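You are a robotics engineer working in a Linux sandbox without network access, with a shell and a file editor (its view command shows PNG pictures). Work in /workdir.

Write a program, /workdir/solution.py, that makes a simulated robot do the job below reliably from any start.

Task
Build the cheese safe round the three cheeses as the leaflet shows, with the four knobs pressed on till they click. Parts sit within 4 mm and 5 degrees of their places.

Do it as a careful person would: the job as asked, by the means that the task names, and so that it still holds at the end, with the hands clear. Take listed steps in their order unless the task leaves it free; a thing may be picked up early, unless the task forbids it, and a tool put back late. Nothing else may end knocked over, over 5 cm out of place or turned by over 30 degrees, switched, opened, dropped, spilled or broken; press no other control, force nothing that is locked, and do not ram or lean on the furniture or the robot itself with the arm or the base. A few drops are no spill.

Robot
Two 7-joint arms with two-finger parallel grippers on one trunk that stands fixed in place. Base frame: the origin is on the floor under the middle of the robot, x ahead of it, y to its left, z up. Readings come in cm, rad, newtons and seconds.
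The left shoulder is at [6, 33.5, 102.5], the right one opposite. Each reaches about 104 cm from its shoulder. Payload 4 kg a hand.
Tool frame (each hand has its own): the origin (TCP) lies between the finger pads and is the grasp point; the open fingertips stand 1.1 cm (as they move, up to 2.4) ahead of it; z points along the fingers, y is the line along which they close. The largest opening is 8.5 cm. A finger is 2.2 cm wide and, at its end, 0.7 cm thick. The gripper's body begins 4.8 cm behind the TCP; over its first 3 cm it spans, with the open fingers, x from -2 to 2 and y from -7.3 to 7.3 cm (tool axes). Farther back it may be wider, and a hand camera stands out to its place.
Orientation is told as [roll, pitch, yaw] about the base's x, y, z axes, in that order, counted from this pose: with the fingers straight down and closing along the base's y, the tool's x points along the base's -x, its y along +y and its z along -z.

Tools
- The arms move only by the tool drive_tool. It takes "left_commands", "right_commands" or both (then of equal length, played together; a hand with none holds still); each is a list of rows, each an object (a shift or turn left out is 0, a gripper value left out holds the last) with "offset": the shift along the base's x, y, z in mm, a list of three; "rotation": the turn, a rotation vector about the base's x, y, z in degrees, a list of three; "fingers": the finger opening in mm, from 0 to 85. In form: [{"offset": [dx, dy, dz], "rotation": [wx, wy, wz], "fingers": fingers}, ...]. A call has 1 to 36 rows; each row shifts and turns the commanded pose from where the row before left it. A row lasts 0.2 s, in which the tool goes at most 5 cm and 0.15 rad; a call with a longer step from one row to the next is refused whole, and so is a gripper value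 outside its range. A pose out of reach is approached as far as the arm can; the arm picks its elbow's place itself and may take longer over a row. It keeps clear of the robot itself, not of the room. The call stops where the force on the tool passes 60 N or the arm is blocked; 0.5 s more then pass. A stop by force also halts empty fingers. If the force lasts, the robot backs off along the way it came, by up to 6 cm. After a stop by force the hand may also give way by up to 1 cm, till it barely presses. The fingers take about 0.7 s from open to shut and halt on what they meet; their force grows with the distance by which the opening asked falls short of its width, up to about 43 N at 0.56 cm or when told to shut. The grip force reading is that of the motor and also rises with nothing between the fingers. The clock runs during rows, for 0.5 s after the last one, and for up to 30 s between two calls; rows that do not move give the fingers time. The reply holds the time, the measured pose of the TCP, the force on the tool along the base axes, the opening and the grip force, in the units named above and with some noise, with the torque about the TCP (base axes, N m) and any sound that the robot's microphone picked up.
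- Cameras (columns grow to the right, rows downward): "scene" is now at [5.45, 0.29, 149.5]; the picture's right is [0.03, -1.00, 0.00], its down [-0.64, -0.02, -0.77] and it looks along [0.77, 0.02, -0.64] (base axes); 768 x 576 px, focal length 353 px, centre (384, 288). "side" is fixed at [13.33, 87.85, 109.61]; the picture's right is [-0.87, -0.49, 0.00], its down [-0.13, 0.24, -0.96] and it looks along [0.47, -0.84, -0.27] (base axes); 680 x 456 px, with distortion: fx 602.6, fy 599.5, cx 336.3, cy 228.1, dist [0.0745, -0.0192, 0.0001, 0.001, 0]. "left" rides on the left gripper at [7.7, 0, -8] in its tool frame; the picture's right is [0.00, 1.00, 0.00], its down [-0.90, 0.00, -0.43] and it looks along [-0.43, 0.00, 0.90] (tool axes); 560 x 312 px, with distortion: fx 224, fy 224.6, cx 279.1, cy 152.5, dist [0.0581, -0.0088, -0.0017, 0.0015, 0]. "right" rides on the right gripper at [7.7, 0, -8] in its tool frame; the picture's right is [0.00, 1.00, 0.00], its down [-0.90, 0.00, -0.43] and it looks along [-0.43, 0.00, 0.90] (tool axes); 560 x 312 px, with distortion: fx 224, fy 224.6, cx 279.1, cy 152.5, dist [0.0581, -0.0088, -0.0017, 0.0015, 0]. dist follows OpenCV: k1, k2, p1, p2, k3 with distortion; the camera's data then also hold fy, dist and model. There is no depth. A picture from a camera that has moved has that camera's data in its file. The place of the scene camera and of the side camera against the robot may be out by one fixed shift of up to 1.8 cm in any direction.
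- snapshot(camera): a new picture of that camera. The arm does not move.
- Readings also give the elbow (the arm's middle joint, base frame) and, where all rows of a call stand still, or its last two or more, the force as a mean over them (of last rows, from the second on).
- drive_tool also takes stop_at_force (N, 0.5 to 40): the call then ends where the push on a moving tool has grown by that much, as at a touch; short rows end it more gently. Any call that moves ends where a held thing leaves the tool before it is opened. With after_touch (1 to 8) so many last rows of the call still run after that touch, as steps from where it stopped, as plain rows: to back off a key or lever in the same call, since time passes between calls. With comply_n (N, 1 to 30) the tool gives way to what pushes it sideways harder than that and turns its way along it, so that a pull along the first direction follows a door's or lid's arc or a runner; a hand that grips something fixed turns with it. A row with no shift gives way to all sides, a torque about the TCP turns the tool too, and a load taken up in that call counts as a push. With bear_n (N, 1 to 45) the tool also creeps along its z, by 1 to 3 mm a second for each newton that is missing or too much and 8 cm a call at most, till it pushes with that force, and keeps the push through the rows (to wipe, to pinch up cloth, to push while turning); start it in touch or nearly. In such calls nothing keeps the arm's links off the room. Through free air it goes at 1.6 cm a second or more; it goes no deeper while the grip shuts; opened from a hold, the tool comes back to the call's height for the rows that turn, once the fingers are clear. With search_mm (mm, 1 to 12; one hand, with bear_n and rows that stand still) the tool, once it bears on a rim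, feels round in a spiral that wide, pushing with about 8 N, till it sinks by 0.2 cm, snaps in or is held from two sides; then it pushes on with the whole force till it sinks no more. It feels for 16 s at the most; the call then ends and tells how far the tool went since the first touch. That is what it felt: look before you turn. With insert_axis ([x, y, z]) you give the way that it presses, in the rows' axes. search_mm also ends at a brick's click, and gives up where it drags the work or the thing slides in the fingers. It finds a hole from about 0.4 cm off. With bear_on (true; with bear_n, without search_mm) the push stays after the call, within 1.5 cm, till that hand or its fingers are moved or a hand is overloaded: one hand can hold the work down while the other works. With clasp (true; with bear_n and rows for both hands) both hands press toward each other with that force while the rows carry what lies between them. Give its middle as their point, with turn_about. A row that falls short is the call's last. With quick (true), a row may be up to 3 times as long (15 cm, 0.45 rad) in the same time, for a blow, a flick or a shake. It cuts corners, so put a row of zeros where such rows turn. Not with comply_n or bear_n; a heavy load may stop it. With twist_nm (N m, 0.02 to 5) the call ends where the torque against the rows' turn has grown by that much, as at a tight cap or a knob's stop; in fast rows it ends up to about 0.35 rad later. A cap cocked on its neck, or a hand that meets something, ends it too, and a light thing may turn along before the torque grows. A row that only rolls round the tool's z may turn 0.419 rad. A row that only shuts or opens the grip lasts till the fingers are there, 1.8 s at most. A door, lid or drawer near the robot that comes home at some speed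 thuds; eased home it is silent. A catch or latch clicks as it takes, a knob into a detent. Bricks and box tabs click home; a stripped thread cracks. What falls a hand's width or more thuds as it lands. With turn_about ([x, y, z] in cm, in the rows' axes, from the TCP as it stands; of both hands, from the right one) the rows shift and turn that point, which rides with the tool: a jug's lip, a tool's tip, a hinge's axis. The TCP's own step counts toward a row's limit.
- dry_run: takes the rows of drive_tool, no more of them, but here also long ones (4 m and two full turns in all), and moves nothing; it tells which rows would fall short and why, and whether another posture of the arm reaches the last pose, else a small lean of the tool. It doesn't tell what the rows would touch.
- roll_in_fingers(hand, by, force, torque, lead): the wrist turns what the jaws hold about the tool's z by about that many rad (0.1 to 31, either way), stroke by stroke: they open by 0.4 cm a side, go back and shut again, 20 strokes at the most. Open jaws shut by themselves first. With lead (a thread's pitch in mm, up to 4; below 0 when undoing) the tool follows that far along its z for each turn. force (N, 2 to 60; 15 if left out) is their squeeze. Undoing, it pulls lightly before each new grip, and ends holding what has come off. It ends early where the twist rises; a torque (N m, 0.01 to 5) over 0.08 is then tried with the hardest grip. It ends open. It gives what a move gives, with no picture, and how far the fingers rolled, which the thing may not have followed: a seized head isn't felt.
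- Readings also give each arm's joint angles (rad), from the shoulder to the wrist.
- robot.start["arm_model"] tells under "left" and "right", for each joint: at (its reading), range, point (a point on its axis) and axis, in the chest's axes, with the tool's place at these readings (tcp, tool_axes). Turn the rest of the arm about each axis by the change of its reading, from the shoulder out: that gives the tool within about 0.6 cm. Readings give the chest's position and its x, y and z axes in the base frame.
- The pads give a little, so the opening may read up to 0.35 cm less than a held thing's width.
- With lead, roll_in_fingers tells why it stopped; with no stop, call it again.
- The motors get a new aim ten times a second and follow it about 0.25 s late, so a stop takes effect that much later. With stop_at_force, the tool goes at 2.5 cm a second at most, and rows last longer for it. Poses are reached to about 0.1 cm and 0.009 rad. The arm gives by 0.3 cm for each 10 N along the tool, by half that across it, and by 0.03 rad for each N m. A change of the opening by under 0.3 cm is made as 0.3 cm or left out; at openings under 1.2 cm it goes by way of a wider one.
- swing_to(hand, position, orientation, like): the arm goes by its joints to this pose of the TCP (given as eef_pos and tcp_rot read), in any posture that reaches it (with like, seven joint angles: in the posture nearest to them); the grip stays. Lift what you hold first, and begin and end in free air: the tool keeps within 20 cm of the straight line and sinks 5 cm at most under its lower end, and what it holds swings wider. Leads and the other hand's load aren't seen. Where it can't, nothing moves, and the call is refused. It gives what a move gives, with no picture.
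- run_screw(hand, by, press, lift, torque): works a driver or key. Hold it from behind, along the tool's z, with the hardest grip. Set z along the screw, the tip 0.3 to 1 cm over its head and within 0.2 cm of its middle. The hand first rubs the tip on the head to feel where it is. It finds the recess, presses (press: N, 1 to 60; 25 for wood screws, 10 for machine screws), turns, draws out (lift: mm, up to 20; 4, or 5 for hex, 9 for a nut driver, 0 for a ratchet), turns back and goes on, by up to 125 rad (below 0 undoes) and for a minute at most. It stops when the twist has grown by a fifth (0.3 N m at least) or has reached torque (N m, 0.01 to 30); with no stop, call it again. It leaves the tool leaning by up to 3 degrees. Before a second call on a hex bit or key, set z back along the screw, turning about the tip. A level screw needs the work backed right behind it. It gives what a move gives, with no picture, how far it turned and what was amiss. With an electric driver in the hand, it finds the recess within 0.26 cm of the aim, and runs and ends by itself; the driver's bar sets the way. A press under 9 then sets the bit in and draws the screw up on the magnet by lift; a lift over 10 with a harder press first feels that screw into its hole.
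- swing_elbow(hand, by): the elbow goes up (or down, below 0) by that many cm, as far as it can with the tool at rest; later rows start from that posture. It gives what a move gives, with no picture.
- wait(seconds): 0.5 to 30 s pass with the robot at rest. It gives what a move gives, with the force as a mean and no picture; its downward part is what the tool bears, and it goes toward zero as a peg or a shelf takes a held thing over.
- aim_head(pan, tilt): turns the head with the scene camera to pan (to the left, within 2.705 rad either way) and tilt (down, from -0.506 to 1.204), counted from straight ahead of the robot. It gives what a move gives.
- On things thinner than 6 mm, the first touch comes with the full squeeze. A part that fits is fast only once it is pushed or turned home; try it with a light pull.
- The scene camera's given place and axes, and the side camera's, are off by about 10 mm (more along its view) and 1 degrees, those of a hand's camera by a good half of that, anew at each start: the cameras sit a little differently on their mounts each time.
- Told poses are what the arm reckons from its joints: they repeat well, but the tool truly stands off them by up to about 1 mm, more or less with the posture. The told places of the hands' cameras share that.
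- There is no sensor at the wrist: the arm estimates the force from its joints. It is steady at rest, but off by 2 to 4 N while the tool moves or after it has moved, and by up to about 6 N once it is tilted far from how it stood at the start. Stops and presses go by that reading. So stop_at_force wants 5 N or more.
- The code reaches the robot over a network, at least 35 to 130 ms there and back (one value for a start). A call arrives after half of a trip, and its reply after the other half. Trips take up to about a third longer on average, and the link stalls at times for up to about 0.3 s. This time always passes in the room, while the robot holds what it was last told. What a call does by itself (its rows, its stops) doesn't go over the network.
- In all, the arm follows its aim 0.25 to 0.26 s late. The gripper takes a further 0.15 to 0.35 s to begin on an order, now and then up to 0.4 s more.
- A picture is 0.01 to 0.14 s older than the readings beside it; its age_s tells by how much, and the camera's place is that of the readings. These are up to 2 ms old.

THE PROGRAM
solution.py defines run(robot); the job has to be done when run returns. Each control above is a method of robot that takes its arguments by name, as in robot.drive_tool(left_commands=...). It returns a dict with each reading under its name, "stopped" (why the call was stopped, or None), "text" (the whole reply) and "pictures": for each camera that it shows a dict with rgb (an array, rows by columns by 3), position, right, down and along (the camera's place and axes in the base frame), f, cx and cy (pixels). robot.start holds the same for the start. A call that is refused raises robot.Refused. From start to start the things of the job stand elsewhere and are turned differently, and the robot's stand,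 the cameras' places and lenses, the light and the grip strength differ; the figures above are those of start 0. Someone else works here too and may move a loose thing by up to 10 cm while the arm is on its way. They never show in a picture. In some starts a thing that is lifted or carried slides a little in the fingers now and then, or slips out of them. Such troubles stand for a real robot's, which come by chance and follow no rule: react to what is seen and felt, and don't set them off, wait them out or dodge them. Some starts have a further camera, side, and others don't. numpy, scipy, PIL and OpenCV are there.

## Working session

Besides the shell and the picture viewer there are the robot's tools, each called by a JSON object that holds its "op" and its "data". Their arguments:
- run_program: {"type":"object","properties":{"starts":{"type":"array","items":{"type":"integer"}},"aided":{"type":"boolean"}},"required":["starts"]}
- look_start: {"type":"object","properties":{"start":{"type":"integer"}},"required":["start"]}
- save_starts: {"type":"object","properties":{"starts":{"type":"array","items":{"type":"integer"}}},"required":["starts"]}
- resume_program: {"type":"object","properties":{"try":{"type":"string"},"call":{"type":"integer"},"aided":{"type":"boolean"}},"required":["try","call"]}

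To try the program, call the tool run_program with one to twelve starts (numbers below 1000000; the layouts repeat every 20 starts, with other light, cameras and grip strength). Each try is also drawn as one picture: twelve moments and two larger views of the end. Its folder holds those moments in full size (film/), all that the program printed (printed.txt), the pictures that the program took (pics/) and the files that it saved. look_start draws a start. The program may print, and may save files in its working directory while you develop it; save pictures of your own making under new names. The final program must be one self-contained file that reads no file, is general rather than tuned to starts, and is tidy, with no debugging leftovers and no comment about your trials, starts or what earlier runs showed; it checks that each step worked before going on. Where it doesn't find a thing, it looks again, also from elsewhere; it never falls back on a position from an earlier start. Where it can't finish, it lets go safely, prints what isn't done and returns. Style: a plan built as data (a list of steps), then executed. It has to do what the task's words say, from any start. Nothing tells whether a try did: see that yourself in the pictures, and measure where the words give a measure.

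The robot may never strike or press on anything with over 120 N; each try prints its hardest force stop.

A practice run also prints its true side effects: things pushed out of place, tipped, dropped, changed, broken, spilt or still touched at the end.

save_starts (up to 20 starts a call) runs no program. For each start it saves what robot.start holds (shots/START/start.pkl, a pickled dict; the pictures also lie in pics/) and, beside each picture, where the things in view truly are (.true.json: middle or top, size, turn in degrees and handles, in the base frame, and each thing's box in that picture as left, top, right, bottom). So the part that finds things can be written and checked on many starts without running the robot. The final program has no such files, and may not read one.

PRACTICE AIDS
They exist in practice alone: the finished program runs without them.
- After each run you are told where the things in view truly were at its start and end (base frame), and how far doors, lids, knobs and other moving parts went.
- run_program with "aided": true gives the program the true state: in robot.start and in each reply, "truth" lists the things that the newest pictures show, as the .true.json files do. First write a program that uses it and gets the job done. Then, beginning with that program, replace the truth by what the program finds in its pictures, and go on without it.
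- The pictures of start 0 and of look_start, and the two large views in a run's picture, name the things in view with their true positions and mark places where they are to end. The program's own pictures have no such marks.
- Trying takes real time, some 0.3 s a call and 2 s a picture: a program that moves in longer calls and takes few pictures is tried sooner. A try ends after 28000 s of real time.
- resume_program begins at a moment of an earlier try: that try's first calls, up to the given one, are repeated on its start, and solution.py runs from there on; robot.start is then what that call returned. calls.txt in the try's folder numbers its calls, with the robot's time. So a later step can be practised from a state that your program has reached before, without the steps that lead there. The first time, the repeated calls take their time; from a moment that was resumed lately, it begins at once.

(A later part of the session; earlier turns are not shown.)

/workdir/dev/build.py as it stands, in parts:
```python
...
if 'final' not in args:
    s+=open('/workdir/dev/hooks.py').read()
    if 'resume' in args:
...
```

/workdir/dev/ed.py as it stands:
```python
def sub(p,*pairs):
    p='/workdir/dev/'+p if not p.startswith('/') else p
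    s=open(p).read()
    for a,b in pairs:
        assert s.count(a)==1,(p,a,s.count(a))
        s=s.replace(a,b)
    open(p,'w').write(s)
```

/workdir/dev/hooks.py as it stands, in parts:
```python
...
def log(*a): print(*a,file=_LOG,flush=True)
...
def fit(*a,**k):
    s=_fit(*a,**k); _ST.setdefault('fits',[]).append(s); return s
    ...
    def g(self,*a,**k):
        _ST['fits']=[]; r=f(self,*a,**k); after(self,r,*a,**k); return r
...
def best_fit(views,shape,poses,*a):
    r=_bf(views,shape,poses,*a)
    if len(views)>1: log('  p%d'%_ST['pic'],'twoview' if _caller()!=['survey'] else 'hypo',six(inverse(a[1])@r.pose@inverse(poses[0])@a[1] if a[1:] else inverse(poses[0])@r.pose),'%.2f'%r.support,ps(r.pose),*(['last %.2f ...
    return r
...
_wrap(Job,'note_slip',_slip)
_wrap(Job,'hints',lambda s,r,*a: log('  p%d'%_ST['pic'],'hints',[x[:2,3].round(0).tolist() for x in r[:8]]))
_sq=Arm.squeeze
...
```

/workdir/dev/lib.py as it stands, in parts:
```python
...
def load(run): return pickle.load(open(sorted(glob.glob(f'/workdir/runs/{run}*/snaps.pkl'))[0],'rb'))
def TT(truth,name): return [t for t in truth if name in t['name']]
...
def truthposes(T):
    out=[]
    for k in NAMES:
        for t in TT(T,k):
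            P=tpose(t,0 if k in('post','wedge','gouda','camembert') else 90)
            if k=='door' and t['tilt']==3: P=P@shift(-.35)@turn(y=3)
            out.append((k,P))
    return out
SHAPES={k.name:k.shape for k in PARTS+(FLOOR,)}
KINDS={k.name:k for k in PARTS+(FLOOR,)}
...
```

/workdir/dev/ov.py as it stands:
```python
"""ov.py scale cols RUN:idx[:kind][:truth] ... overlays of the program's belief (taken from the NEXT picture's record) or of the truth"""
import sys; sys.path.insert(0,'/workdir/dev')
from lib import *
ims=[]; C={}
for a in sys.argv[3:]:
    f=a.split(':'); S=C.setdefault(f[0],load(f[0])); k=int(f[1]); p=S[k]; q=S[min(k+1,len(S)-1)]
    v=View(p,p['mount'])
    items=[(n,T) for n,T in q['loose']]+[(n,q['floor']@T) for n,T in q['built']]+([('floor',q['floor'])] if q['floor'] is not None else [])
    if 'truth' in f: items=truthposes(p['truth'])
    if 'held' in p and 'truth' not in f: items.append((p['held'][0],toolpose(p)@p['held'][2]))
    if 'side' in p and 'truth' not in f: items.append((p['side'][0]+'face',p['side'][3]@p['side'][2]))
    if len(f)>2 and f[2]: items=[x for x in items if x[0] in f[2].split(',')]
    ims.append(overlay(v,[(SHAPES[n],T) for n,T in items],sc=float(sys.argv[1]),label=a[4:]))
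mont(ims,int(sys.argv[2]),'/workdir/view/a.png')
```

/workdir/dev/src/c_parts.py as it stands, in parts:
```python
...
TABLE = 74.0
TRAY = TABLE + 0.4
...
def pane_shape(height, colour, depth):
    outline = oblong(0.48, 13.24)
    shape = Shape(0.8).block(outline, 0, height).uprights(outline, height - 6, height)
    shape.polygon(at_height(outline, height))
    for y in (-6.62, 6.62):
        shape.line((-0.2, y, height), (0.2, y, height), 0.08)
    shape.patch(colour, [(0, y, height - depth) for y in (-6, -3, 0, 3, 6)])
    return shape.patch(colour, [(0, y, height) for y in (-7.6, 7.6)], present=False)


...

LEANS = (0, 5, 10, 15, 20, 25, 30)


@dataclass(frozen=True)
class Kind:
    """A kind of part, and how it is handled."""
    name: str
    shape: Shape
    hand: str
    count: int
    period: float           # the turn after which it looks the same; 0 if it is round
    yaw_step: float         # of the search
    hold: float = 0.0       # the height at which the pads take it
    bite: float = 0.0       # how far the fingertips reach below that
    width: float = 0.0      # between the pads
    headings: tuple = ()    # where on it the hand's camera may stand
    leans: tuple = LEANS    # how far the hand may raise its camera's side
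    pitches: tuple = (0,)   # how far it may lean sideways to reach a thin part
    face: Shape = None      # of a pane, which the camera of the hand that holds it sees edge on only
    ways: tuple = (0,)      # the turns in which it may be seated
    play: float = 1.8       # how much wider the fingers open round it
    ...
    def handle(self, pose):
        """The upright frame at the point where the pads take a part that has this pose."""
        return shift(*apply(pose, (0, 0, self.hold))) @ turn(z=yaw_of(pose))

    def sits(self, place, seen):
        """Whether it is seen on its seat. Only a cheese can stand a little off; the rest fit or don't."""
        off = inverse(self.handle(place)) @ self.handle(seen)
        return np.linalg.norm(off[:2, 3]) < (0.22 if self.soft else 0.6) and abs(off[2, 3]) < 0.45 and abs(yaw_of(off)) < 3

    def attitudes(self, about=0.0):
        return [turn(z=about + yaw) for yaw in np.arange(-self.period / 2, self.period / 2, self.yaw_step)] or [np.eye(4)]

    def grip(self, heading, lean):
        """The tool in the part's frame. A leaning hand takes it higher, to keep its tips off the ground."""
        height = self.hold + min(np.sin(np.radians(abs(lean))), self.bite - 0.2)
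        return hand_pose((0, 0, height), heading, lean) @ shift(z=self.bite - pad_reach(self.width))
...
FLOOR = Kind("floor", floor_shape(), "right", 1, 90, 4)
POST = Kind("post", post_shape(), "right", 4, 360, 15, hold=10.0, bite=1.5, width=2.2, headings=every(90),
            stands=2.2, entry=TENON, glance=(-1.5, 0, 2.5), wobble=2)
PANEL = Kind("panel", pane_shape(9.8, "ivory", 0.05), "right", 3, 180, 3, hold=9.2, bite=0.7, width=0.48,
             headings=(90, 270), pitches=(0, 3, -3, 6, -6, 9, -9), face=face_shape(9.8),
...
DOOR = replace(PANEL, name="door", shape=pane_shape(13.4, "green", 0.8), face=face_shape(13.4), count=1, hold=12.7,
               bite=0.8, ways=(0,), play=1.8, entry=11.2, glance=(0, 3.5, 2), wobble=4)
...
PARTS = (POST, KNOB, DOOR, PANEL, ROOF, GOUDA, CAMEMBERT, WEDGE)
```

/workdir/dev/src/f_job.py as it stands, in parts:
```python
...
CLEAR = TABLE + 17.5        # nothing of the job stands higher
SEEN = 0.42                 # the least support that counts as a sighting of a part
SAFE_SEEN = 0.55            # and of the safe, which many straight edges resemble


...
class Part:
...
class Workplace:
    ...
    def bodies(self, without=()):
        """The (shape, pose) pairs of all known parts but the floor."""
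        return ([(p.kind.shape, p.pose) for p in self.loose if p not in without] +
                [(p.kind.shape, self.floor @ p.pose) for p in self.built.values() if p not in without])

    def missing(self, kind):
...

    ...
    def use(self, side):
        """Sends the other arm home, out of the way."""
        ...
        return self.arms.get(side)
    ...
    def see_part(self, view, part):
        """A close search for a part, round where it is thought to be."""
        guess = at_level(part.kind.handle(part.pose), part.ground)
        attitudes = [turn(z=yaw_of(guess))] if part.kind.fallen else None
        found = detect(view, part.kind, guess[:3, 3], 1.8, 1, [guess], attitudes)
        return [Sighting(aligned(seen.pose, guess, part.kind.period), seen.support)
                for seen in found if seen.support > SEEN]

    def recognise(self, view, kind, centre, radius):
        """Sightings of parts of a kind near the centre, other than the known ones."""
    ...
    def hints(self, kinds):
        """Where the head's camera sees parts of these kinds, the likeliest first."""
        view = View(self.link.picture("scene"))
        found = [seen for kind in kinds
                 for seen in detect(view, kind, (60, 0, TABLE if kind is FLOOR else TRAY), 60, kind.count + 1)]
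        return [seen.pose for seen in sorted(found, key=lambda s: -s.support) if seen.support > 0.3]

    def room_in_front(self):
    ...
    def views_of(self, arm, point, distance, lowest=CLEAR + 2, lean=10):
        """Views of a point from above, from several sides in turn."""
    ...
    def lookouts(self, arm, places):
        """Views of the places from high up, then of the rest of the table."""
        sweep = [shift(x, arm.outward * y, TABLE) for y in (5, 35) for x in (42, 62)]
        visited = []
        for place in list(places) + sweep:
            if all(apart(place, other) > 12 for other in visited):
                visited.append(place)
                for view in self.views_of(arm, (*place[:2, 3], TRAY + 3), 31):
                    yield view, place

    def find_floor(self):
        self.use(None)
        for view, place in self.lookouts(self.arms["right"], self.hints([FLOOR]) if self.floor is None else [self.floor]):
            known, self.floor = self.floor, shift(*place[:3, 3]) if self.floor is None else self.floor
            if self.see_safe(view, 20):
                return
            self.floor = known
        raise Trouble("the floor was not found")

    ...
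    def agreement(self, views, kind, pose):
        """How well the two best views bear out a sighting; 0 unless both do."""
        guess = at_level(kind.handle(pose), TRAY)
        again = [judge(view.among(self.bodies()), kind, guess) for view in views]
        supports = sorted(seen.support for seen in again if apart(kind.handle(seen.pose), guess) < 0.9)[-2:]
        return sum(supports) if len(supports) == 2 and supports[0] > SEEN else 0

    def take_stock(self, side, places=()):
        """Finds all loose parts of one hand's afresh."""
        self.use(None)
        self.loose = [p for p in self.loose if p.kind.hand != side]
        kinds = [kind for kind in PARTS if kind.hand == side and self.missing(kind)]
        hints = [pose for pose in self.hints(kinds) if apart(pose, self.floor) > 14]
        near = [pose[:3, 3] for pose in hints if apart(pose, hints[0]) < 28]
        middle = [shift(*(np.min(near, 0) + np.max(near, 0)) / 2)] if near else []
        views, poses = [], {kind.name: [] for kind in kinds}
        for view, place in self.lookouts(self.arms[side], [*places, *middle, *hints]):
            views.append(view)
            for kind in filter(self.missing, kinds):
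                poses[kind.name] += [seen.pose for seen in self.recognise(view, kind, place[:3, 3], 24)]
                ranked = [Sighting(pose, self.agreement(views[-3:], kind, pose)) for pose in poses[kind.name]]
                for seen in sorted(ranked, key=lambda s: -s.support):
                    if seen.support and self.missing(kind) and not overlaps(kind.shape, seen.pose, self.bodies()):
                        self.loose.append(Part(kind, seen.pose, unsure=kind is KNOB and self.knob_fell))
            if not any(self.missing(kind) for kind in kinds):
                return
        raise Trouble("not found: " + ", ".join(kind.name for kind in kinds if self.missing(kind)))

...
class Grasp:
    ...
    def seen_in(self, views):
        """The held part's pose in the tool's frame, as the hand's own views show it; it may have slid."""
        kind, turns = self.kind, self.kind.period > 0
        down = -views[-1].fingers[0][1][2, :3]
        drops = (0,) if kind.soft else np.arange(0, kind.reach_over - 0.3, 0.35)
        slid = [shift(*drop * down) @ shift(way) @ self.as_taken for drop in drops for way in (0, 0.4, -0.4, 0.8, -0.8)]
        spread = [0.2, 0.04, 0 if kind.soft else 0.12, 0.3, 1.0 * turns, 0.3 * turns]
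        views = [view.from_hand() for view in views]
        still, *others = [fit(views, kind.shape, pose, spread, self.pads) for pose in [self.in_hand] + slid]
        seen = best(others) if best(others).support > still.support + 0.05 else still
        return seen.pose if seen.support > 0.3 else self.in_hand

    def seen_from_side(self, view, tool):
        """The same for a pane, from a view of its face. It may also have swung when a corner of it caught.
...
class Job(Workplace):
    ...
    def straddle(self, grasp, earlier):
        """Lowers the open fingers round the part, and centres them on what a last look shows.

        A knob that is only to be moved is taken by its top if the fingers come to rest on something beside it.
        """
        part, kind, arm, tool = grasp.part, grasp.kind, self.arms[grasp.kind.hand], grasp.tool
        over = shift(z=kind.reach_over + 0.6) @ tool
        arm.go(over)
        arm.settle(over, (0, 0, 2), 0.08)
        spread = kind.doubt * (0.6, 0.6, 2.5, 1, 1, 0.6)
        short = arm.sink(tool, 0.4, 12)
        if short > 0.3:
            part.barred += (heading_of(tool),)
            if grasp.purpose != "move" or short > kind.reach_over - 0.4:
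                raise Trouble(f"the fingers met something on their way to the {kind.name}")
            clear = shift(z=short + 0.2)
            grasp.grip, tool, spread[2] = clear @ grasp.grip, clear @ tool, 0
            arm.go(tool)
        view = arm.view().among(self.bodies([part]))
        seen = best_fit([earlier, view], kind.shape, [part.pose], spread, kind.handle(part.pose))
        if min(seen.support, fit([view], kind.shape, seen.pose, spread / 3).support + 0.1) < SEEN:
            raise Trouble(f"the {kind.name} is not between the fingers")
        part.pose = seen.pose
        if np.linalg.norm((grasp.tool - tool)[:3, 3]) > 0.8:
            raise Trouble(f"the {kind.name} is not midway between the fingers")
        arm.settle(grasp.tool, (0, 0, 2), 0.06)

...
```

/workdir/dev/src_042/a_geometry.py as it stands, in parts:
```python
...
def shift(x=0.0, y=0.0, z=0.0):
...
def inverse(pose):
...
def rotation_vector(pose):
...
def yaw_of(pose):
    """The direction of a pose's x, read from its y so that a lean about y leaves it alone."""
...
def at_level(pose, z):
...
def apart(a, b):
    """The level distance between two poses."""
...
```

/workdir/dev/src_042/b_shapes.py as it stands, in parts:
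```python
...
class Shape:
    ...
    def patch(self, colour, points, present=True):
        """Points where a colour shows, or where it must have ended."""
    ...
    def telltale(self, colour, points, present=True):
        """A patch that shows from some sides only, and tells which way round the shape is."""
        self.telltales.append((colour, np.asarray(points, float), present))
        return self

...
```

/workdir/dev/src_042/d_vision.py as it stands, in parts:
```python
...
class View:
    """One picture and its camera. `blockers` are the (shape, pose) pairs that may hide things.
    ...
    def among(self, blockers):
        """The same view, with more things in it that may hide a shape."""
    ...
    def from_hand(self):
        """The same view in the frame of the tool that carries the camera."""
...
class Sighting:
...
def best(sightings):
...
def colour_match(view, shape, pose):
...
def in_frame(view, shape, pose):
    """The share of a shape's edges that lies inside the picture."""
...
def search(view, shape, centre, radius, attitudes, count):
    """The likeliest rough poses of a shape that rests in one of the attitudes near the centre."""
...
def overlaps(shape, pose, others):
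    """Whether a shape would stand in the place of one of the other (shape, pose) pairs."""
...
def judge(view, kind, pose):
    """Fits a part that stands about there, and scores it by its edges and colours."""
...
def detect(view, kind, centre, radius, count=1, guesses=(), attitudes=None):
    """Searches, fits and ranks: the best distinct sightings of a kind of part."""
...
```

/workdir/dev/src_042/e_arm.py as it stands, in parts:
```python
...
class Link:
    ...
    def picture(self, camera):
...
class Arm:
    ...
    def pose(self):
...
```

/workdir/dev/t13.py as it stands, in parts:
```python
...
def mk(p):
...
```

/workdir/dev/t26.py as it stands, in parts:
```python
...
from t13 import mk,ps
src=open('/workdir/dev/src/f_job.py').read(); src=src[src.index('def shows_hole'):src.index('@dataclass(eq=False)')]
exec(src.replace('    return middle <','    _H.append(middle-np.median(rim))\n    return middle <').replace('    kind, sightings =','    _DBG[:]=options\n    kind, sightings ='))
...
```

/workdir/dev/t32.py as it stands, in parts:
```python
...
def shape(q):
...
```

View /workdir/view/a.png

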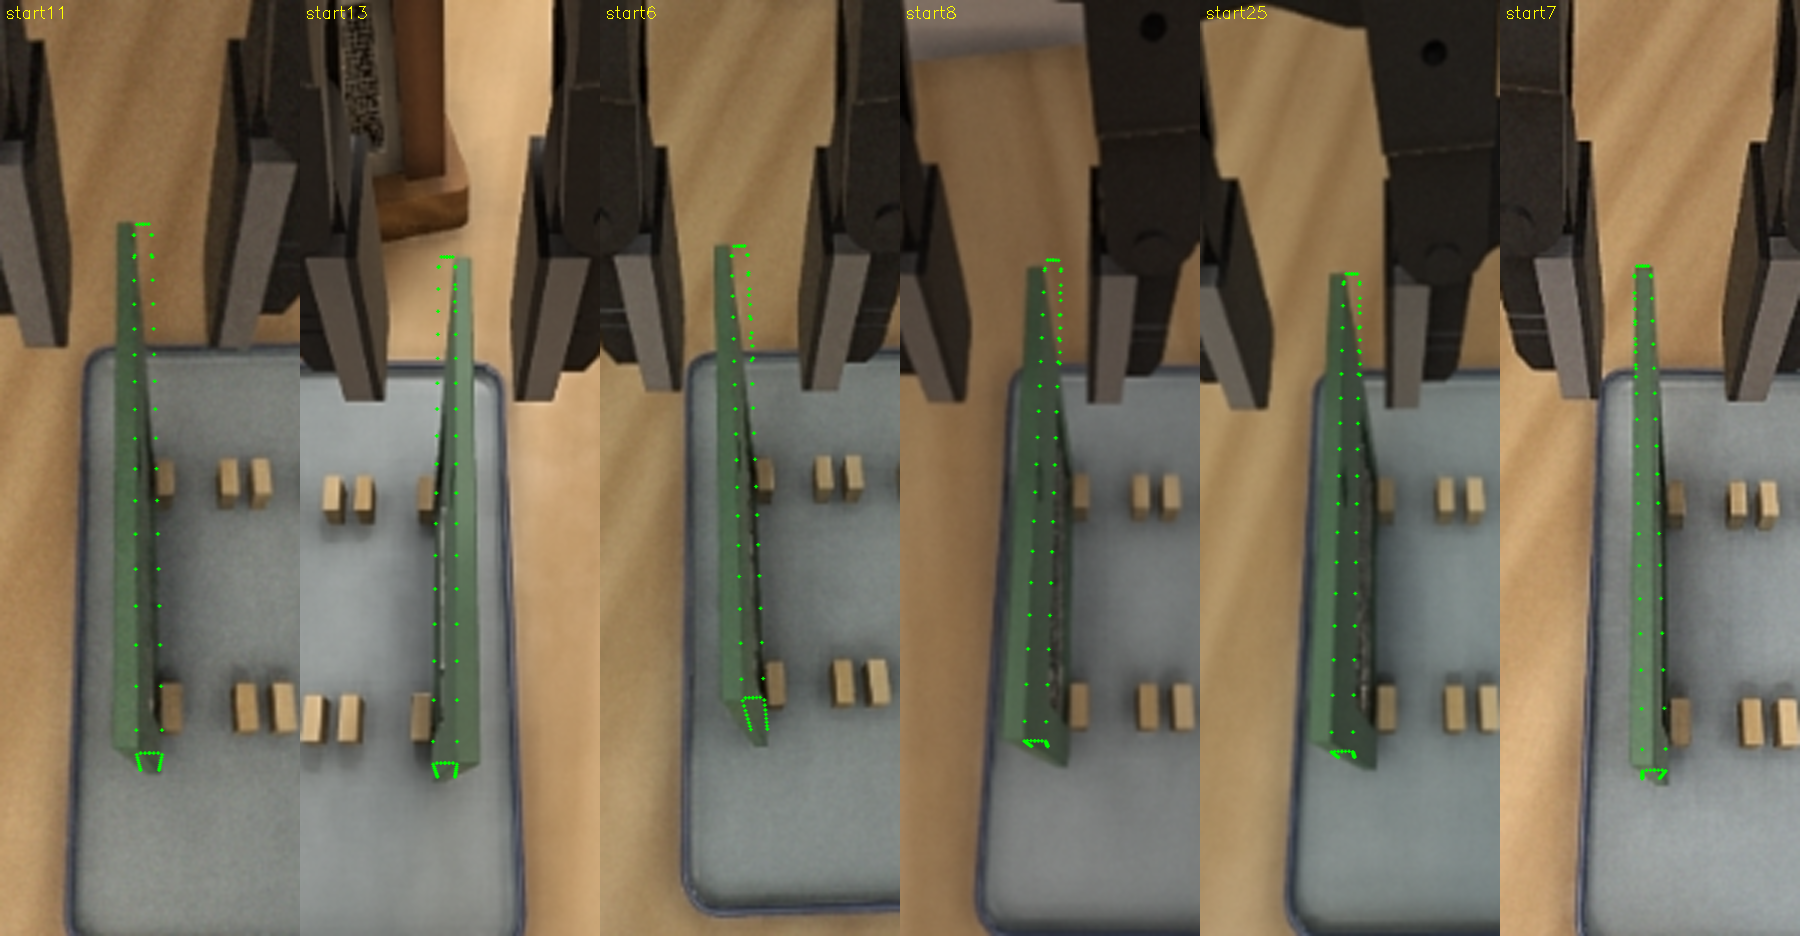

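```bash
cd /workdir && python3 - <<'E'
import sys; sys.path.insert(0,'dev')
from ed import sub
sub('src/c_parts.py',
('''    shape.patch(colour, [(0, y, height - depth) for y in (-6, -3, 0, 3, 6)])
''','''    for y in (-6.2, -5.8, 5.8, 6.2):
        shape.telltale(colour, [(0, y, height)])
    shape.patch(colour, [(0, y, height - depth) for y in (-6, -3, 0, 3, 6)])
'''))
sub('src/b_shapes.py',
('''"""A patch that shows from some sides only, and tells which way round the shape is."""''','''"""A patch that may be hidden, but where it isn't, tells a true pose from one that looks much like it."""'''))
sub('src/f_job.py',
('''        """Where the head's camera sees parts of these kinds, the likeliest first."""
        view = View(self.link.picture("scene"))
        found = [seen for kind in kinds
                 for seen in detect(view, kind, (60, 0, TABLE if kind is FLOOR else TRAY), 60, kind.count + 1)]
        return [seen.pose for seen in sorted(found, key=lambda s: -s.support) if seen.support > 0.3]
''','''        """The (kind, sighting) pairs in which the head's camera sees parts of these kinds, the likeliest first."""
        view = View(self.link.picture("scene"))
        found = [(kind, seen) for kind in kinds
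                 for seen in detect(view, kind, (60, 0, TABLE if kind is FLOOR else TRAY), 60, kind.count + 1)]
        return [(kind, seen) for kind, seen in sorted(found, key=lambda hint: -hint[1].support) if seen.support > 0.3]
'''),
('''        for place in list(places) + sweep:
            if all(apart(place, other) > 12 for other in visited):
                visited.append(place)
                for view in self.views_of(arm, (*place[:2, 3], TRAY + 3), 31):
''','''        for place in itertools.chain(places, sweep):
            if all(apart(place, other) > 6 for other in visited):
                visited.append(place)
                for view in self.views_of(arm, (*place[:2, 3], max(place[2, 3], TRAY + 3)), 31):
'''),
('''        for view, place in self.lookouts(self.arms["right"], self.hints([FLOOR]) if self.floor is None else [self.floor]):
''','''        places = [seen.pose for _, seen in self.hints([FLOOR])] if self.floor is None else [self.floor]
        for view, place in self.lookouts(self.arms["right"], places):
'''),
('''    def take_stock(self, side, places=()):
        """Finds all loose parts of one hand's afresh."""
        self.use(None)
        self.loose = [p for p in self.loose if p.kind.hand != side]
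        kinds = [kind for kind in PARTS if kind.hand == side and self.missing(kind)]
        hints = [pose for pose in self.hints(kinds) if apart(pose, self.floor) > 14]
        near = [pose[:3, 3] for pose in hints if apart(pose, hints[0]) < 28]
        middle = [shift(*(np.min(near, 0) + np.max(near, 0)) / 2)] if near else []
        views, poses = [], {kind.name: [] for kind in kinds}
        for view, place in self.lookouts(self.arms[side], [*places, *middle, *hints]):
            views.append(view)
            for kind in filter(self.missing, kinds):
                poses[kind.name] += [seen.pose for seen in self.recognise(view, kind, place[:3, 3], 24)]
                ranked = [Sighting(pose, self.agreement(views[-3:], kind, pose)) for pose in poses[kind.name]]
                for seen in sorted(ranked, key=lambda s: -s.support):
                    if seen.support and self.missing(kind) and not overlaps(kind.shape, seen.pose, self.bodies()):
''','''    def unclaimed(self, kind, pose):
        """Whether a sighting could be of a part that is still missing."""
        return self.missing(kind) and not overlaps(kind.shape, pose, self.bodies())

    def follow_up(self, leads):
        """The places of the (kind, sighting) pairs that still need a look, the likeliest first, as the list grows."""
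        followed = []
        for _ in range(8):
            fresh = [(kind, seen) for kind, seen in leads if self.unclaimed(kind, seen.pose)
                     and all(apart(seen.pose, other) > 6 for other in followed)]
            if fresh:
                kind, seen = max(fresh, key=lambda lead: lead[1].support)
                followed.append(seen.pose)
                yield kind.handle(seen.pose)

    def take_stock(self, side, places=()):
        """Finds all loose parts of one hand's afresh."""
        self.use(None)
        self.loose = [p for p in self.loose if p.kind.hand != side]
        kinds = [kind for kind in PARTS if kind.hand == side and self.missing(kind)]
        leads = [(kind, seen) for kind, seen in self.hints(kinds) if apart(seen.pose, self.floor) > 14]
        near = [seen.pose[:3, 3] for _, seen in leads if apart(seen.pose, leads[0][1].pose) < 28]
        middle = [shift(*(np.min(near, 0) + np.max(near, 0)) / 2)] if near else []
        views, rough = [], len(leads)
        for view, place in self.lookouts(self.arms[side], itertools.chain(places, middle, self.follow_up(leads))):
            views.append(view)
            for kind in filter(self.missing, kinds):
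                leads += [(kind, seen) for seen in self.recognise(view, kind, place[:3, 3], 24)]
                ranked = [Sighting(seen.pose, self.agreement(views[-3:], kind, seen.pose))
                          for other, seen in leads[rough:] if other is kind and self.unclaimed(kind, seen.pose)]
                for seen in sorted(ranked, key=lambda s: -s.support):
                    if seen.support and self.unclaimed(kind, seen.pose):
'''))
s=open('dev/hooks.py').read()
s=s.replace("[x[:2,3].round(0).tolist() for x in r[:8]]","['%s %.0f,%.0f:%.2f'%(k.name,*x.pose[:2,3],x.support) for k,x in r[:14]]")
open('dev/hooks.py','w').write(s)
E
cat > dev/t40.py <<'E'
"""panes: support at the true pose and beside it"""
import sys,glob; sys.path.insert(0,'/workdir/dev')
from t13 import *
R={}
for f in sorted(glob.glob('/workdir/runs/03[07]*/snaps.pkl')):
    S=pickle.load(open(f,'rb')); run=f.split('/')[-2]; first=True
    for k,p in enumerate(S):
        if p['cam']!='right' or not p.get('truth') or 'held' in p: continue
        stock='find the posts' in p['name']; near=('slide in' in p['name']) and 1.5<p['last']['right_width']<2.5 and S[k-1]['name']!=p['name']
        insp=('slide in' in p['name']) and p['last']['right_width']>8
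        if not(stock or near or insp): continue
        j,v,T=mk(p); TP=[x for x in truthposes(p['truth']) if x[1][2,3]<75 or insp]
        for n,P in TP:
            if n not in('panel','door') or in_frame(v,SHAPES[n],P)<0.9 or not stock and apart(P,T)>3: continue
            vv=v.among([(SHAPES[a],b) for a,b in TP if b is not P and a not in('floor',)+('post',)*insp]+[x for x in j.bodies() if x[0] is POST.shape and insp]); kind=KINDS[n]; g=at_level(kind.handle(P),P[2,3])
            s=j.see_part(vv,Part(kind,P,P[2,3])); s=s[0] if s else Sighting(g,0); fs=[q for d in(-5,-3.5,3.5,5) for q in j.see_part(vv,Part(kind,P@shift(y=d),P[2,3]))] if near else [judge(vv,kind,g@shift(y=d)) for d in(-5,-3,-1.5,1.5,3,5)]
            R.setdefault((n,'stock' if stock else 'near' if near else 'inspect'),[]).append((s.support,max([0]+[q.support for q in fs if apart(kind.handle(q.pose),g)>.9]),abs((inverse(g)@kind.handle(s.pose))[1,3]),run,k))
for key,r in sorted(R.items()):
    a=np.array([x[:3] for x in r]); print(key,len(a),'true',np.percentile(a[:,0],[0,5,25,50]).round(2),'false',np.percentile(a[:,1],[50,75,95,100]).round(2),'err',np.percentile(a[:,2],[50,90,100]).round(2),[x[3:] for x in sorted(r)[:2]])
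E
time python3 dev/t40.py
```

```text
('door', 'inspect') 18 true [0.88 0.89 0.94 0.95] false [0.33 0.36 0.41 0.54] err [0.11 0.28 0.37] [('037_start22', 87), ('030_start18', 79)]
('door', 'near') 18 true [0.   0.52 0.8  0.83] false [0.   0.43 0.46 0.48] err [0.05 0.13 0.4 ] [('030_start13', 79), ('030_start6', 77)]
('door', 'stock') 26 true [0.73 0.79 0.87 0.93] false [0.41 0.47 0.55 0.62] err [0.04 0.07 0.14] [('030_start12', 18), ('030_start12', 16)]
('panel', 'inspect') 60 true [0.48 0.69 0.83 0.89] false [0.67 0.7  0.76 0.79] err [0.3  0.52 0.73] [('030_start7', 79), ('030_start7', 65)]
('panel', 'near') 56 true [0.71 0.76 0.83 0.89] false [0.5  0.53 0.57 0.61] err [0.03 0.09 0.17] [('030_start18', 68), ('030_start8', 73)]
('panel', 'stock') 184 true [0.61 0.77 0.86 0.9 ] false [0.47 0.51 0.59 0.66] err [0.03 0.09 0.18] [('030_start9', 17), ('030_start12', 18)]
real	4m23.250s
user	4m17.633s
sys	0m0.686s
```

```bash
cd /workdir && cat > dev/t42.py <<'E'
import sys,glob,re,numpy as np
R={}
for f in sorted(sum([glob.glob(f'/workdir/runs/{a}*/log.txt') for a in sys.argv[1:]],[])):
    run=f.split('/')[-2]
    if run in('042_start42','042_start48','042_start55','030_start6','030_start7','030_start12'): continue
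    step=''
    for l in open(f):
        if l.startswith('=='): step=next((k for k in('post','camembert','wedge','gouda','panel','roof','door','knob') if k in l),'')
        for key in('inspect','near','twoview'):
            m=re.search(r'p(\d+) '+key+r' (?:\w+ )?\[(.*?)\] (\S+)',l)
            if m: R.setdefault((key,step),[]).append((float(m[3]),[float(x) for x in m[2].replace('|','').split()],run,m[1]))
for k,r in sorted(R.items()):
    s=np.array([x[0] for x in r]); v=abs(np.array([x[1] for x in r]))
    print(k,len(r),'support',np.percentile(s,[0,2,10,50]).round(2),'p90',np.percentile(v,90,axis=0).round(2)[[0,1,2,5]],'max',v.max(0)[[0,1,2,5]],min(r)[2:])
E
python3 dev/t42.py 037 042
cat > /tmp/a.py <<'E'
import sys; sys.path.insert(0,'/workdir/dev')
from t13 import *
for run,k in(('030_start13',79),('030_start6',77)):
    p=load(run)[k]; j,v,T=mk(p); P=[b for a,b in truthposes(p['truth']) if a=='door'][0]; g=at_level(DOOR.handle(P),TRAY)
    print(TT(p['truth'],'door')[0]['tilt'])
    for q in search(v,DOOR.shape,g[:3,3],1.8,DOOR.attitudes(),20):
        s=judge(v,DOOR,q); print((inverse(g)@q)[:2,3].round(2),round(yaw_of(inverse(g)@q)),'->',(inverse(g)@DOOR.handle(s.pose))[:2,3].round(2),'%.2f %.2f'%(s.support,colour_match(v,DOOR.shape,s.pose)))
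E
python3 /tmp/a.py
```

```text
('inspect', 'camembert') 34 support [0.92 0.93 0.93 0.96] p90 [0.11 0.1  0.12 0.  ] max [0.12 0.15 0.17 0.  ] ('042_start50', '45')
('inspect', 'door') 17 support [0.87 0.89 0.92 0.95] p90 [0.08 0.27 0.06 0.48] max [0.11 0.3  0.08 0.6 ] ('037_start22', '87')
('inspect', 'gouda') 17 support [0.89 0.89 0.9  0.93] p90 [0.12 0.06 0.06 0.54] max [0.15 0.07 0.11 0.8 ] ('037_start12', '55')
('inspect', 'knob') 132 support [0.53 0.55 0.58 0.73] p90 [0.08 0.1  0.11 0.  ] max [0.18 0.53 0.23 0.  ] ('037_start22', '91')
('inspect', 'panel') 51 support [0.71 0.72 0.82 0.91] p90 [0.07 0.48 0.06 0.4 ] max [0.09 0.59 0.07 0.5 ] ('037_start4', '65')
('inspect', 'post') 69 support [0.57 0.64 0.7  0.83] p90 [0.06 0.06 0.09 0.9 ] max [ 0.43  0.08  0.12 11.  ] ('037_start22', '29')
('inspect', 'roof') 17 support [0.82 0.83 0.86 0.89] p90 [0.02 0.01 0.06 0.14] max [0.04 0.01 0.07 0.4 ] ('037_start19', '81')
('inspect', 'wedge') 34 support [0.82 0.82 0.84 0.85] p90 [0.09 0.14 0.06 0.57] max [0.14 0.16 0.08 1.  ] ('042_start49', '50')
('near', 'camembert') 17 support [0.62 0.63 0.68 0.76] p90 [0.07 0.07 0.16 0.  ] max [0.07 0.09 0.24 0.  ] ('042_start58', '44')
('near', 'door') 18 support [0.7  0.7  0.74 0.84] p90 [0.36 0.1  0.09 0.5 ] max [0.65 0.49 0.16 0.6 ] ('037_start7', '79')
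('near', 'gouda') 17 support [0.86 0.86 0.87 0.9 ] p90 [0.07 0.05 0.07 1.  ] max [0.1  0.06 0.08 1.4 ] ('037_start12', '51')
('near', 'knob') 104 support [0.56 0.65 0.68 0.75] p90 [1.04 0.15 0.12 0.  ] max [2.36 0.34 0.2  0.9 ] ('042_start40', '89')
('near', 'panel') 52 support [0.74 0.79 0.83 0.91] p90 [0.08 0.06 0.08 0.3 ] max [0.38 0.34 0.27 0.4 ] ('042_start40', '73')
('near', 'post') 68 support [0.59 0.74 0.78 0.84] p90 [0.11 0.12 0.08 1.4 ] max [0.22 0.17 0.17 2.6 ] ('037_start22', '25')
('near', 'roof') 19 support [0.61 0.67 0.78 0.81] p90 [0.07 0.08 0.05 0.1 ] max [0.26 0.11 0.06 5.3 ] ('037_start12', '78')
('near', 'wedge') 17 support [0.76 0.76 0.78 0.81] p90 [0.08 0.11 0.06 0.84] max [0.13 0.13 0.08 0.9 ] ('042_start53', '48')
('twoview', 'camembert') 17 support [0.68 0.69 0.71 0.77] p90 [0.05 0.03 0.06 0.  ] max [0.07 0.17 0.15 0.  ] ('042_start58', '45')
('twoview', 'door') 18 support [0.75 0.76 0.78 0.84] p90 [0.05 0.06 0.16 0.2 ] max [0.07 0.48 0.24 0.2 ] ('037_start12', '87')
('twoview', 'gouda') 17 support [0.8  0.81 0.83 0.87] p90 [0.03 0.02 0.07 0.24] max [0.04 0.02 0.12 0.3 ] ('037_start12', '52')
('twoview', 'knob') 73 support [0.43 0.56 0.71 0.78] p90 [0.07 0.05 0.15 0.  ] max [0.12 0.06 0.23 0.2 ] ('042_start43', '95')
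('twoview', 'panel') 52 support [0.74 0.79 0.83 0.92] p90 [0.02 0.03 0.1  0.1 ] max [0.06 0.37 0.14 0.2 ] ('042_start40', '74')
('twoview', 'post') 68 support [0.73 0.75 0.78 0.83] p90 [0.03 0.03 0.14 0.7 ] max [0.05 0.05 0.16 0.9 ] ('037_start4', '26')
('twoview', 'roof') 19 support [0.55 0.67 0.88 0.92] p90 [0.01 0.01 0.03 0.  ] max [0.02 0.02 0.03 0.  ] ('037_start12', '79')
('twoview', 'wedge') 17 support [0.73 0.74 0.77 0.81] p90 [0.02 0.02 0.05 0.24] max [0.03 0.03 0.07 0.4 ] ('042_start40', '52')
4
[-0.02 -0.19] -1 -> [-0.13 -0.26] 0.24 0.16
[0.02 1.76] -4 -> [0.   2.02] 0.13 0.06
[0.31 0.94] 2 -> [0.35 0.92] 0.33 0.25
[ 0.37 -1.81] 2 -> [ 0.31 -1.18] 0.28 0.24
[-0.39  0.05] -7 -> [-0.34 -0.05] 0.18 0.17
[ 1.11 -0.53] -13 -> [ 1.01 -0.44] 0.40 0.43
[-1.01 -0.27] 11 -> [-1.02 -0.24] 0.24 0.51
[ 0.53 -0.46] -7 -> [ 0.59 -0.34] 0.16 0.10
[-0.22 -0.17] 5 -> [-0.26 -0.06] 0.14 0.17
[1.25 0.63] -13 -> [1.24 0.5 ] 0.33 0.45
[0.98 1.64] -13 -> [1.   1.79] 0.30 0.39
[-0.38 -1.52] -7 -> [-0.38 -1.83] 0.14 0.19
[0.87 0.68] -7 -> [0.81 0.58] 0.16 0.15
[ 0.94 -1.88] 8 -> [ 0.94 -1.69] 0.14 0.16
[1.01 0.27] 8 -> [1.   0.29] 0.15 0.15
[ 0.58 -1.64] 14 -> [ 0.68 -1.95] 0.03 0.03
[1.56 1.57] -19 -> [1.63 1.65] 0.31 0.26
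[ 1.47 -0.77] -19 -> [ 1.37 -0.78] 0.17 0.12
[-0.24  1.2 ] 14 -> [-0.31  1.16] 0.07 0.07
[ 0.41 -1.42] -13 -> [ 0.4  -1.44] 0.11 0.17
5
[0.26 0.12] 2 -> [ 0.28 -0.01] 0.35 0.38
[ 0.12 -0.89] 5 -> [ 0.08 -0.72] 0.19 0.11
[ 0.57 -0.83] -1 -> [ 0.51 -0.15] 0.53 0.49
[0.39 1.14] 2 -> [0.27 1.09] 0.35 0.90
[ 0.43 -1.85] -1 -> [ 0.52 -0.93] 0.29 0.24
[0.72 1.46] -4 -> [0.72 1.5 ] 0.18 0.32
[0.77 1.01] 8 -> [0.8  0.88] 0.19 0.16
[1.15 0.24] -7 -> [1.17 0.35] 0.17 0.15
[ 1.26 -1.29] 11 -> [ 1.37 -1.48] 0.41 0.57
[ 0.43 -1.85] 5 -> [ 0.33 -2.02] 0.16 0.10
[-0.19  0.07] 8 -> [-0.15  0.05] 0.22 0.23
[ 0.82 -0.71] -7 -> [ 0.92 -0.94] 0.07 0.03
[0.77 0.37] 14 -> [0.84 0.3 ] 0.19 0.13
[ 1.27 -0.01] 8 -> [ 1.35 -0.16] 0.41 0.54
[ 0.81 -1.98] -7 -> [ 0.83 -2.56] 0.07 0.04
[-0.76  0.26] -13 -> [-0.82  0.13] 0.31 0.48
[-0.24  1.79] 8 -> [-0.27  2.07] 0.12 0.18
[1.48 1.2 ] 14 -> [1.5  1.03] 0.39 0.56
[ 1.59 -0.33] 14 -> [ 1.65 -0.33] 0.34 0.47
[0.72 1.46] -10 -> [0.72 1.41] 0.06 0.04
```

```bash
cd /workdir && python3 - <<'E'
import sys; sys.path.insert(0,'dev')
from ed import sub
sub('src/c_parts.py',
('''LEANS = (0, 5, 10, 15, 20, 25, 30)
''','''LEANS = (0, 5, 10, 15, 20, 25, 30)
SEEN = 0.42     # the least support that counts as a sighting
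'''),
('''    hold: float = 0.0       # the height''','''    evidence: float = SEEN  # the support that it takes where it stands; a plain shape needs more
    hold: float = 0.0       # the height'''),
('''        off = inverse(self.handle(place)) @ self.handle(seen)
        return np.linalg.norm(off[:2, 3]) < (0.22 if self.soft else 0.6) and abs(off[2, 3]) < 0.45 and abs(yaw_of(off)) < 3
''','''        off = inverse(self.handle(place)) @ self.handle(seen)
        aside = abs(off[0, 3]) if self.face else np.linalg.norm(off[:2, 3])
        return aside < (0.22 if self.soft else 0.6) and abs(off[2, 3]) < 0.45 and abs(yaw_of(off)) < 3

    def around(self, guess):
        """Poses to fit from. A pane's long edges fit nearly as well anywhere along it."""
        ways = itertools.product((0, 0.3, -0.3, 0.6, -0.6), range(-5, 6)) if self.face else [(0, 0)]
        return [guess @ shift(*way) for way in ways]
'''),
('''3, 180, 3, hold=9.2,''','''3, 180, 3, evidence=0.6, hold=9.2,'''))
sub('src/f_job.py',
('''SEEN = 0.42                 # the least support that counts as a sighting of a part
SAFE_SEEN = 0.55            # and of the safe, which many straight edges resemble
''','''SAFE_SEEN = 0.55            # the support that the safe needs, as many straight edges resemble it
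'''),
('''1.8, 1, [guess], attitudes)''','''1.8, 1, part.kind.around(guess), attitudes)'''),
('''for seen in found if seen.support > SEEN]''','''for seen in found if seen.support > part.kind.evidence]'''),
('''supports[0] > SEEN else 0''','''supports[0] > kind.evidence else 0'''),
('''.support + 0.1) < SEEN:''','''.support + 0.1) < kind.evidence:'''))
E
W=190 bash dev/lg.sh 042_start51 "back left post" "back right post" | grep -v "^    #"; python3 dev/ov.py 1.7 2 042_start51:19:none 042_start51:20:post 042_start51:21:post 042_start51:22:post
```

```text
== stand the back left post  (call 96, 152 s real)
  choose (43.63 -20.86 74.27 y-78.2 t0.4) pick h-78 lean 15 pitch 0 -> h8 cost 3.3 seat
  p18 near post [0.14 0.06 0.07 | 0.0 0.0 -1.1] 0.79 (43.70 -21.07 74.35 y-79.2 t0.6)
  p19 twoview [-0.03 -0.01 -0.03 | 0.3 -0.2 0.5] 0.80 (43.75 -21.06 74.31 y-78.7 t0.5) last 0.84
    squeeze #109 0.000 -> w 2.21 F 30.0 [43.73, -20.74, 85.35]
  p20 held [-1.00 0.04 3.22 | -0.3 -0.5 0.0] 0.33 0.49
  p21 held [-0.45 0.04 2.57 | -0.9 2.6 -0.1] 0.27 0.50 2VIEWS
  p21 safe True (52.95 5.24 74.00 y7.7 t0.0) 0.80 0.80 0.80 0.80 0.80 []
  p22 held [-0.31 0.05 0.52 | 0.6 -3.3 0.2] 0.43 0.50
  p23 held [-0.03 -0.02 -0.03 | -1.5 1.0 0.0] 0.53 0.53 2VIEWS
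  p23 safe True (52.98 5.26 74.00 y7.7 t0.0) 0.81 0.81 0.80 0.80 0.80 []
  p24 held [-0.02 -0.02 0.06 | -0.8 -0.5 0.0] 0.60 0.60
  p24 safe True (52.94 5.23 74.00 y7.7 t0.0) 0.90 0.90 0.90 0.90 0.90 []
  p25 held [-0.03 -0.02 0.08 | -0.1 -0.3 0.1] 0.64 0.64
  p25 safe True (52.94 5.23 74.00 y7.7 t0.0) 0.90 0.90 0.90 0.90 0.90 []
  p26 held [-0.05 0.04 0.12 | -0.6 -2.0 -0.0] 0.67 0.67
  p27 held [-0.08 0.03 0.25 | -0.7 -3.9 0.3] 0.79 0.79 2VIEWS
  p27 safe True (52.97 5.26 74.00 y7.7 t0.0) 0.81 0.81 0.81 0.81 0.81 []
  p28 held [-0.01 0.10 0.11 | 3.6 -0.4 0.3] 0.60 0.85
  p29 held [0.01 0.07 0.05 | 3.5 -0.5 0.4] 0.79 0.84 2VIEWS
  p29 safe True (52.93 5.26 74.00 y7.8 t0.0) 0.77 0.76 0.76 0.76 0.76 []
  p30 held [-0.00 0.05 0.02 | -0.2 0.1 0.3] 0.89 0.89
  p30 safe True (52.96 5.23 74.00 y7.7 t0.0) 0.84 0.84 0.84 0.84 0.84 []
  p31 safe True (52.93 5.28 74.00 y7.6 t0.0) 0.82 0.82 0.82 0.82 0.82 []
  p31 inspect [0.00 0.00 -0.07 | 0.0 0.0 -0.7] 0.85
```

View /workdir/view/a.png

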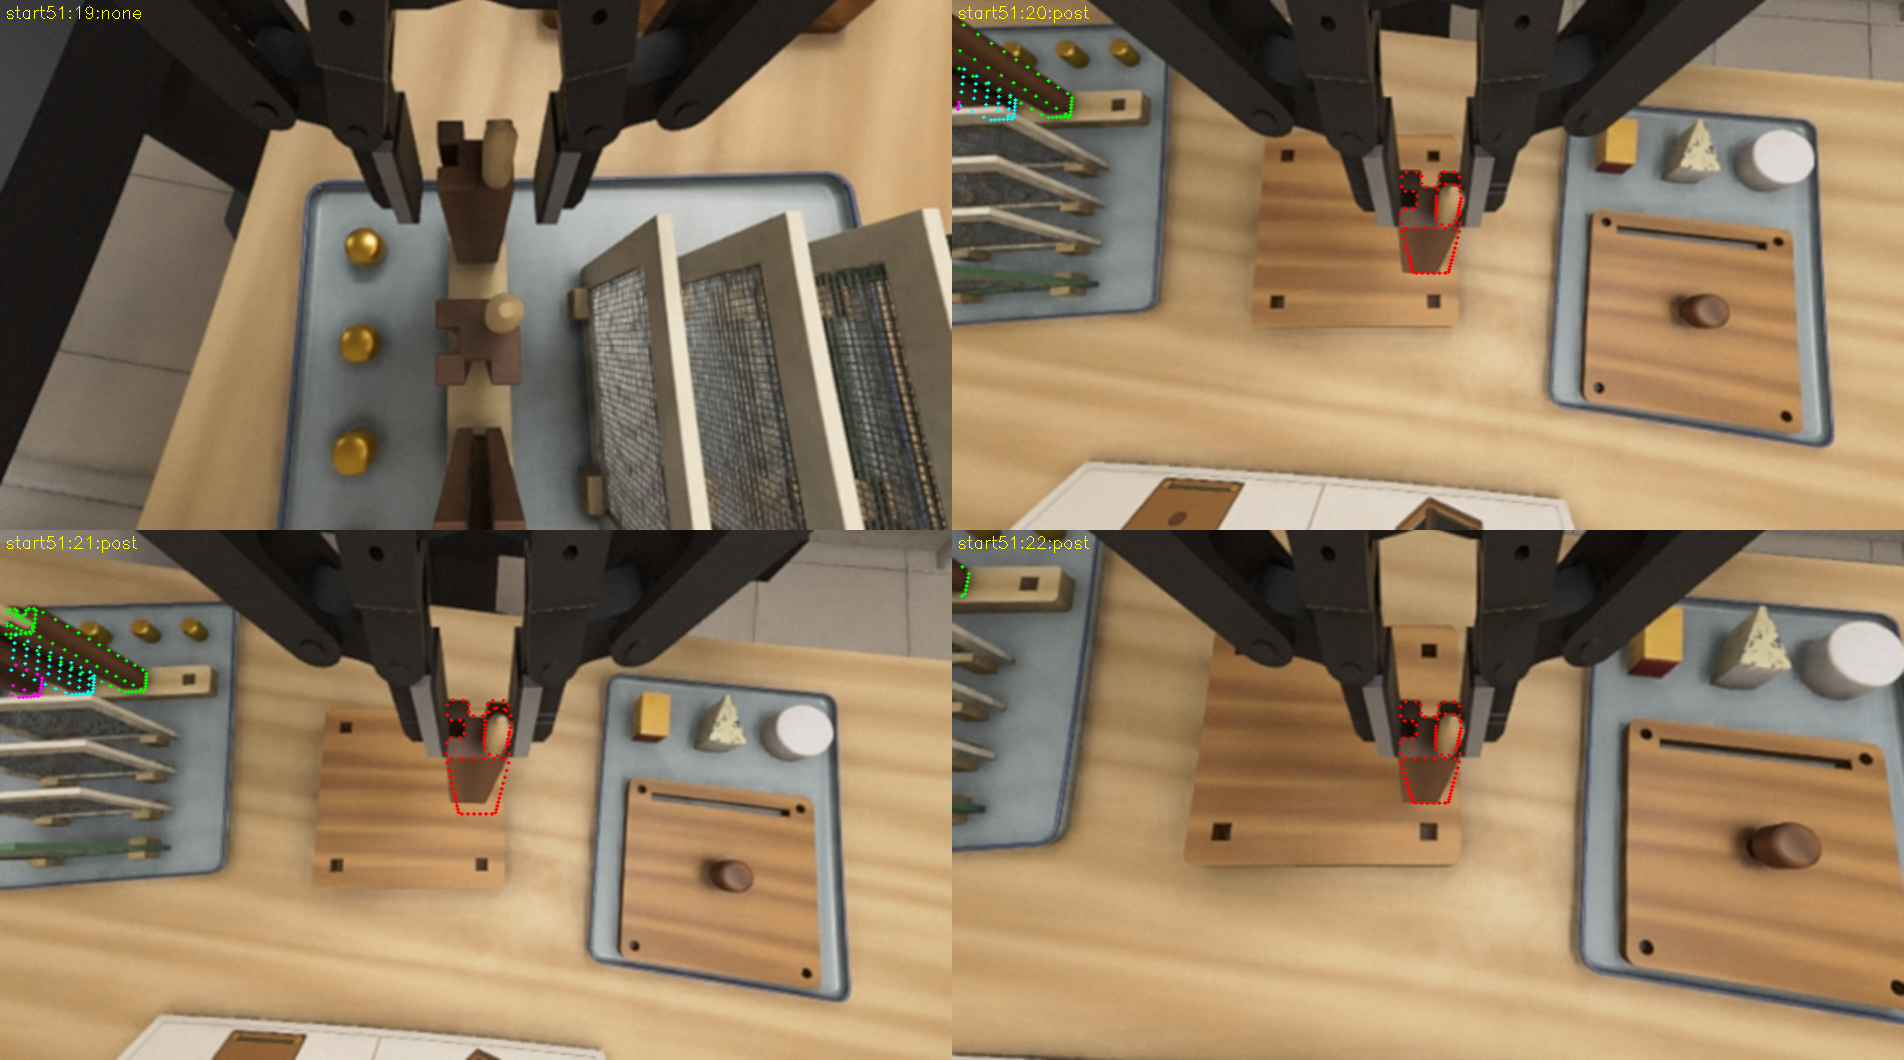

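```bash
cd /workdir && python3 - <<'E'
import sys; sys.path.insert(0,'dev')
from ed import sub
sub('src/f_job.py',
('''        seen = best(others) if best(others).support > still.support + 0.05 else still
''','''        seen = best(others) if best(others).support > still.support + 0.05 else still
        if np.linalg.norm((seen.pose - self.as_taken)[:3, 3]) > 2:     # held by its very top, it may lean
            seen = best_fit(views, kind.shape, [seen.pose], [0.2, 0.1, 0.12, 4, 4, 1], self.pads)
'''))
E
cat > /tmp/a.py <<'E'
import sys; sys.path.insert(0,'/workdir/dev')
from t13 import *
def six(T): return '[%5.2f %5.2f %5.2f | %4.1f %4.1f %4.1f]'%(*T[:3,3],*rotation_vector(T))
S=load('042_start51'); ih=None
for k in range(20,31):
    p=S[k]; j,v,T=mk(p); g=Grasp('x',Part(POST,T),T,T); g.as_taken=p['grasp'][0]; g.in_hand=g.as_taken if ih is None else ih
    ih=g.seen_in([v]); print(k,six(inverse(g.pads)@ih@inverse(g.as_taken)@g.pads),'foot',ih[:3,3].round(2),'%.2f'%fit([v.from_hand()],POST.shape,ih,[.01]*6).support,' was',p['held'][2][:3,3].round(2))
E
python3 /tmp/a.py
cat > dev/t43.py <<'E'
"""how many lowering tries each step took"""
import sys,glob,re,collections
R=collections.defaultdict(list)
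for f in sorted(sum([glob.glob(f'/workdir/runs/{a}*/log.txt') for a in sys.argv[1:]],[])):
    run=f.split('/')[-2]; n=0; step=''
    for l in list(open(f))+['==']:
        if l.startswith('=='):
            if n: R[step].append((n,run[4:]))
            step=next((k for k in('post','camembert','wedge','gouda','panel','roof','door','knob') if k in l),''); n=0
        n+=' held [' in l and '2VIEWS' not in l and 'entered' not in l
for k,r in R.items(): print(k,sorted(collections.Counter(x[0] for x in r).items()),[x for x in r if x[0]>(2 if k not in('panel','door','roof') else 1)])
E
python3 dev/t43.py 037 042
```

```text
20 [-0.81  0.16  2.93 | -4.3 -0.8  0.4] foot [-3.57  0.87 13.59] 0.90  was [-3.71  0.09 13.93]
21 [-0.76  0.13  2.89 | -4.2 -0.9  0.3] foot [-3.54  0.85 13.55] 0.90  was [-2.61  0.19 13.4 ]
22 [-0.80  0.16  2.90 | -4.1 -0.8  0.4] foot [-3.57  0.86 13.56] 0.91  was [-3.64  0.11 13.75]
23 [-0.82  0.11  2.90 | -4.2 -0.7  0.4] foot [-3.57  0.81 13.57] 0.90  was [-2.44  0.5  13.41]
24 [-0.77  0.13  2.85 | -4.1 -0.9  0.5] foot [-3.56  0.82 13.51] 0.90  was [-2.57  0.64 13.44]
25 [-0.81  0.11  2.92 | -3.9 -1.4  0.5] foot [-3.68  0.76 13.55] 0.89  was [-2.67  0.63 13.5 ]
26 [-0.81  0.16  2.92 | -4.1 -1.2  0.7] foot [-3.64  0.83 13.56] 0.90  was [-3.16  0.8  13.51]
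27 [-0.83  0.11  2.96 | -4.0 -1.0  1.0] foot [-3.64  0.76 13.62] 0.90  was [-3.6   0.8  13.54]
28 [-0.82  0.04  3.00 | -0.6 -1.5  1.3] foot [-3.71  0.08 13.66] 0.89  was [-3.7   0.08 13.65]
29 [-0.85  0.01  2.97 | -0.7 -1.6  1.4] foot [-3.76  0.06 13.62] 0.90  was [-3.72  0.07 13.58]
30 [-0.81  0.08  2.98 | -0.8 -1.6  1.6] foot [-3.7   0.13 13.63] 0.90  was [-3.7   0.15 13.61]
post [(2, 79), (7, 1)] [(7, 'start51')]
camembert [(2, 20)] []
wedge [(2, 20)] []
gouda [(2, 20)] []
panel [(1, 59), (2, 1)] [(2, 'start48')]
roof [(1, 21)] []
door [(1, 16), (3, 1), (6, 6)] [(6, 'start55'), (6, 'start55'), (6, 'start55'), (6, 'start55'), (6, 'start55'), (6, 'start55'), (3, 'start57')]
knob [(1, 65), (2, 1)] []
```

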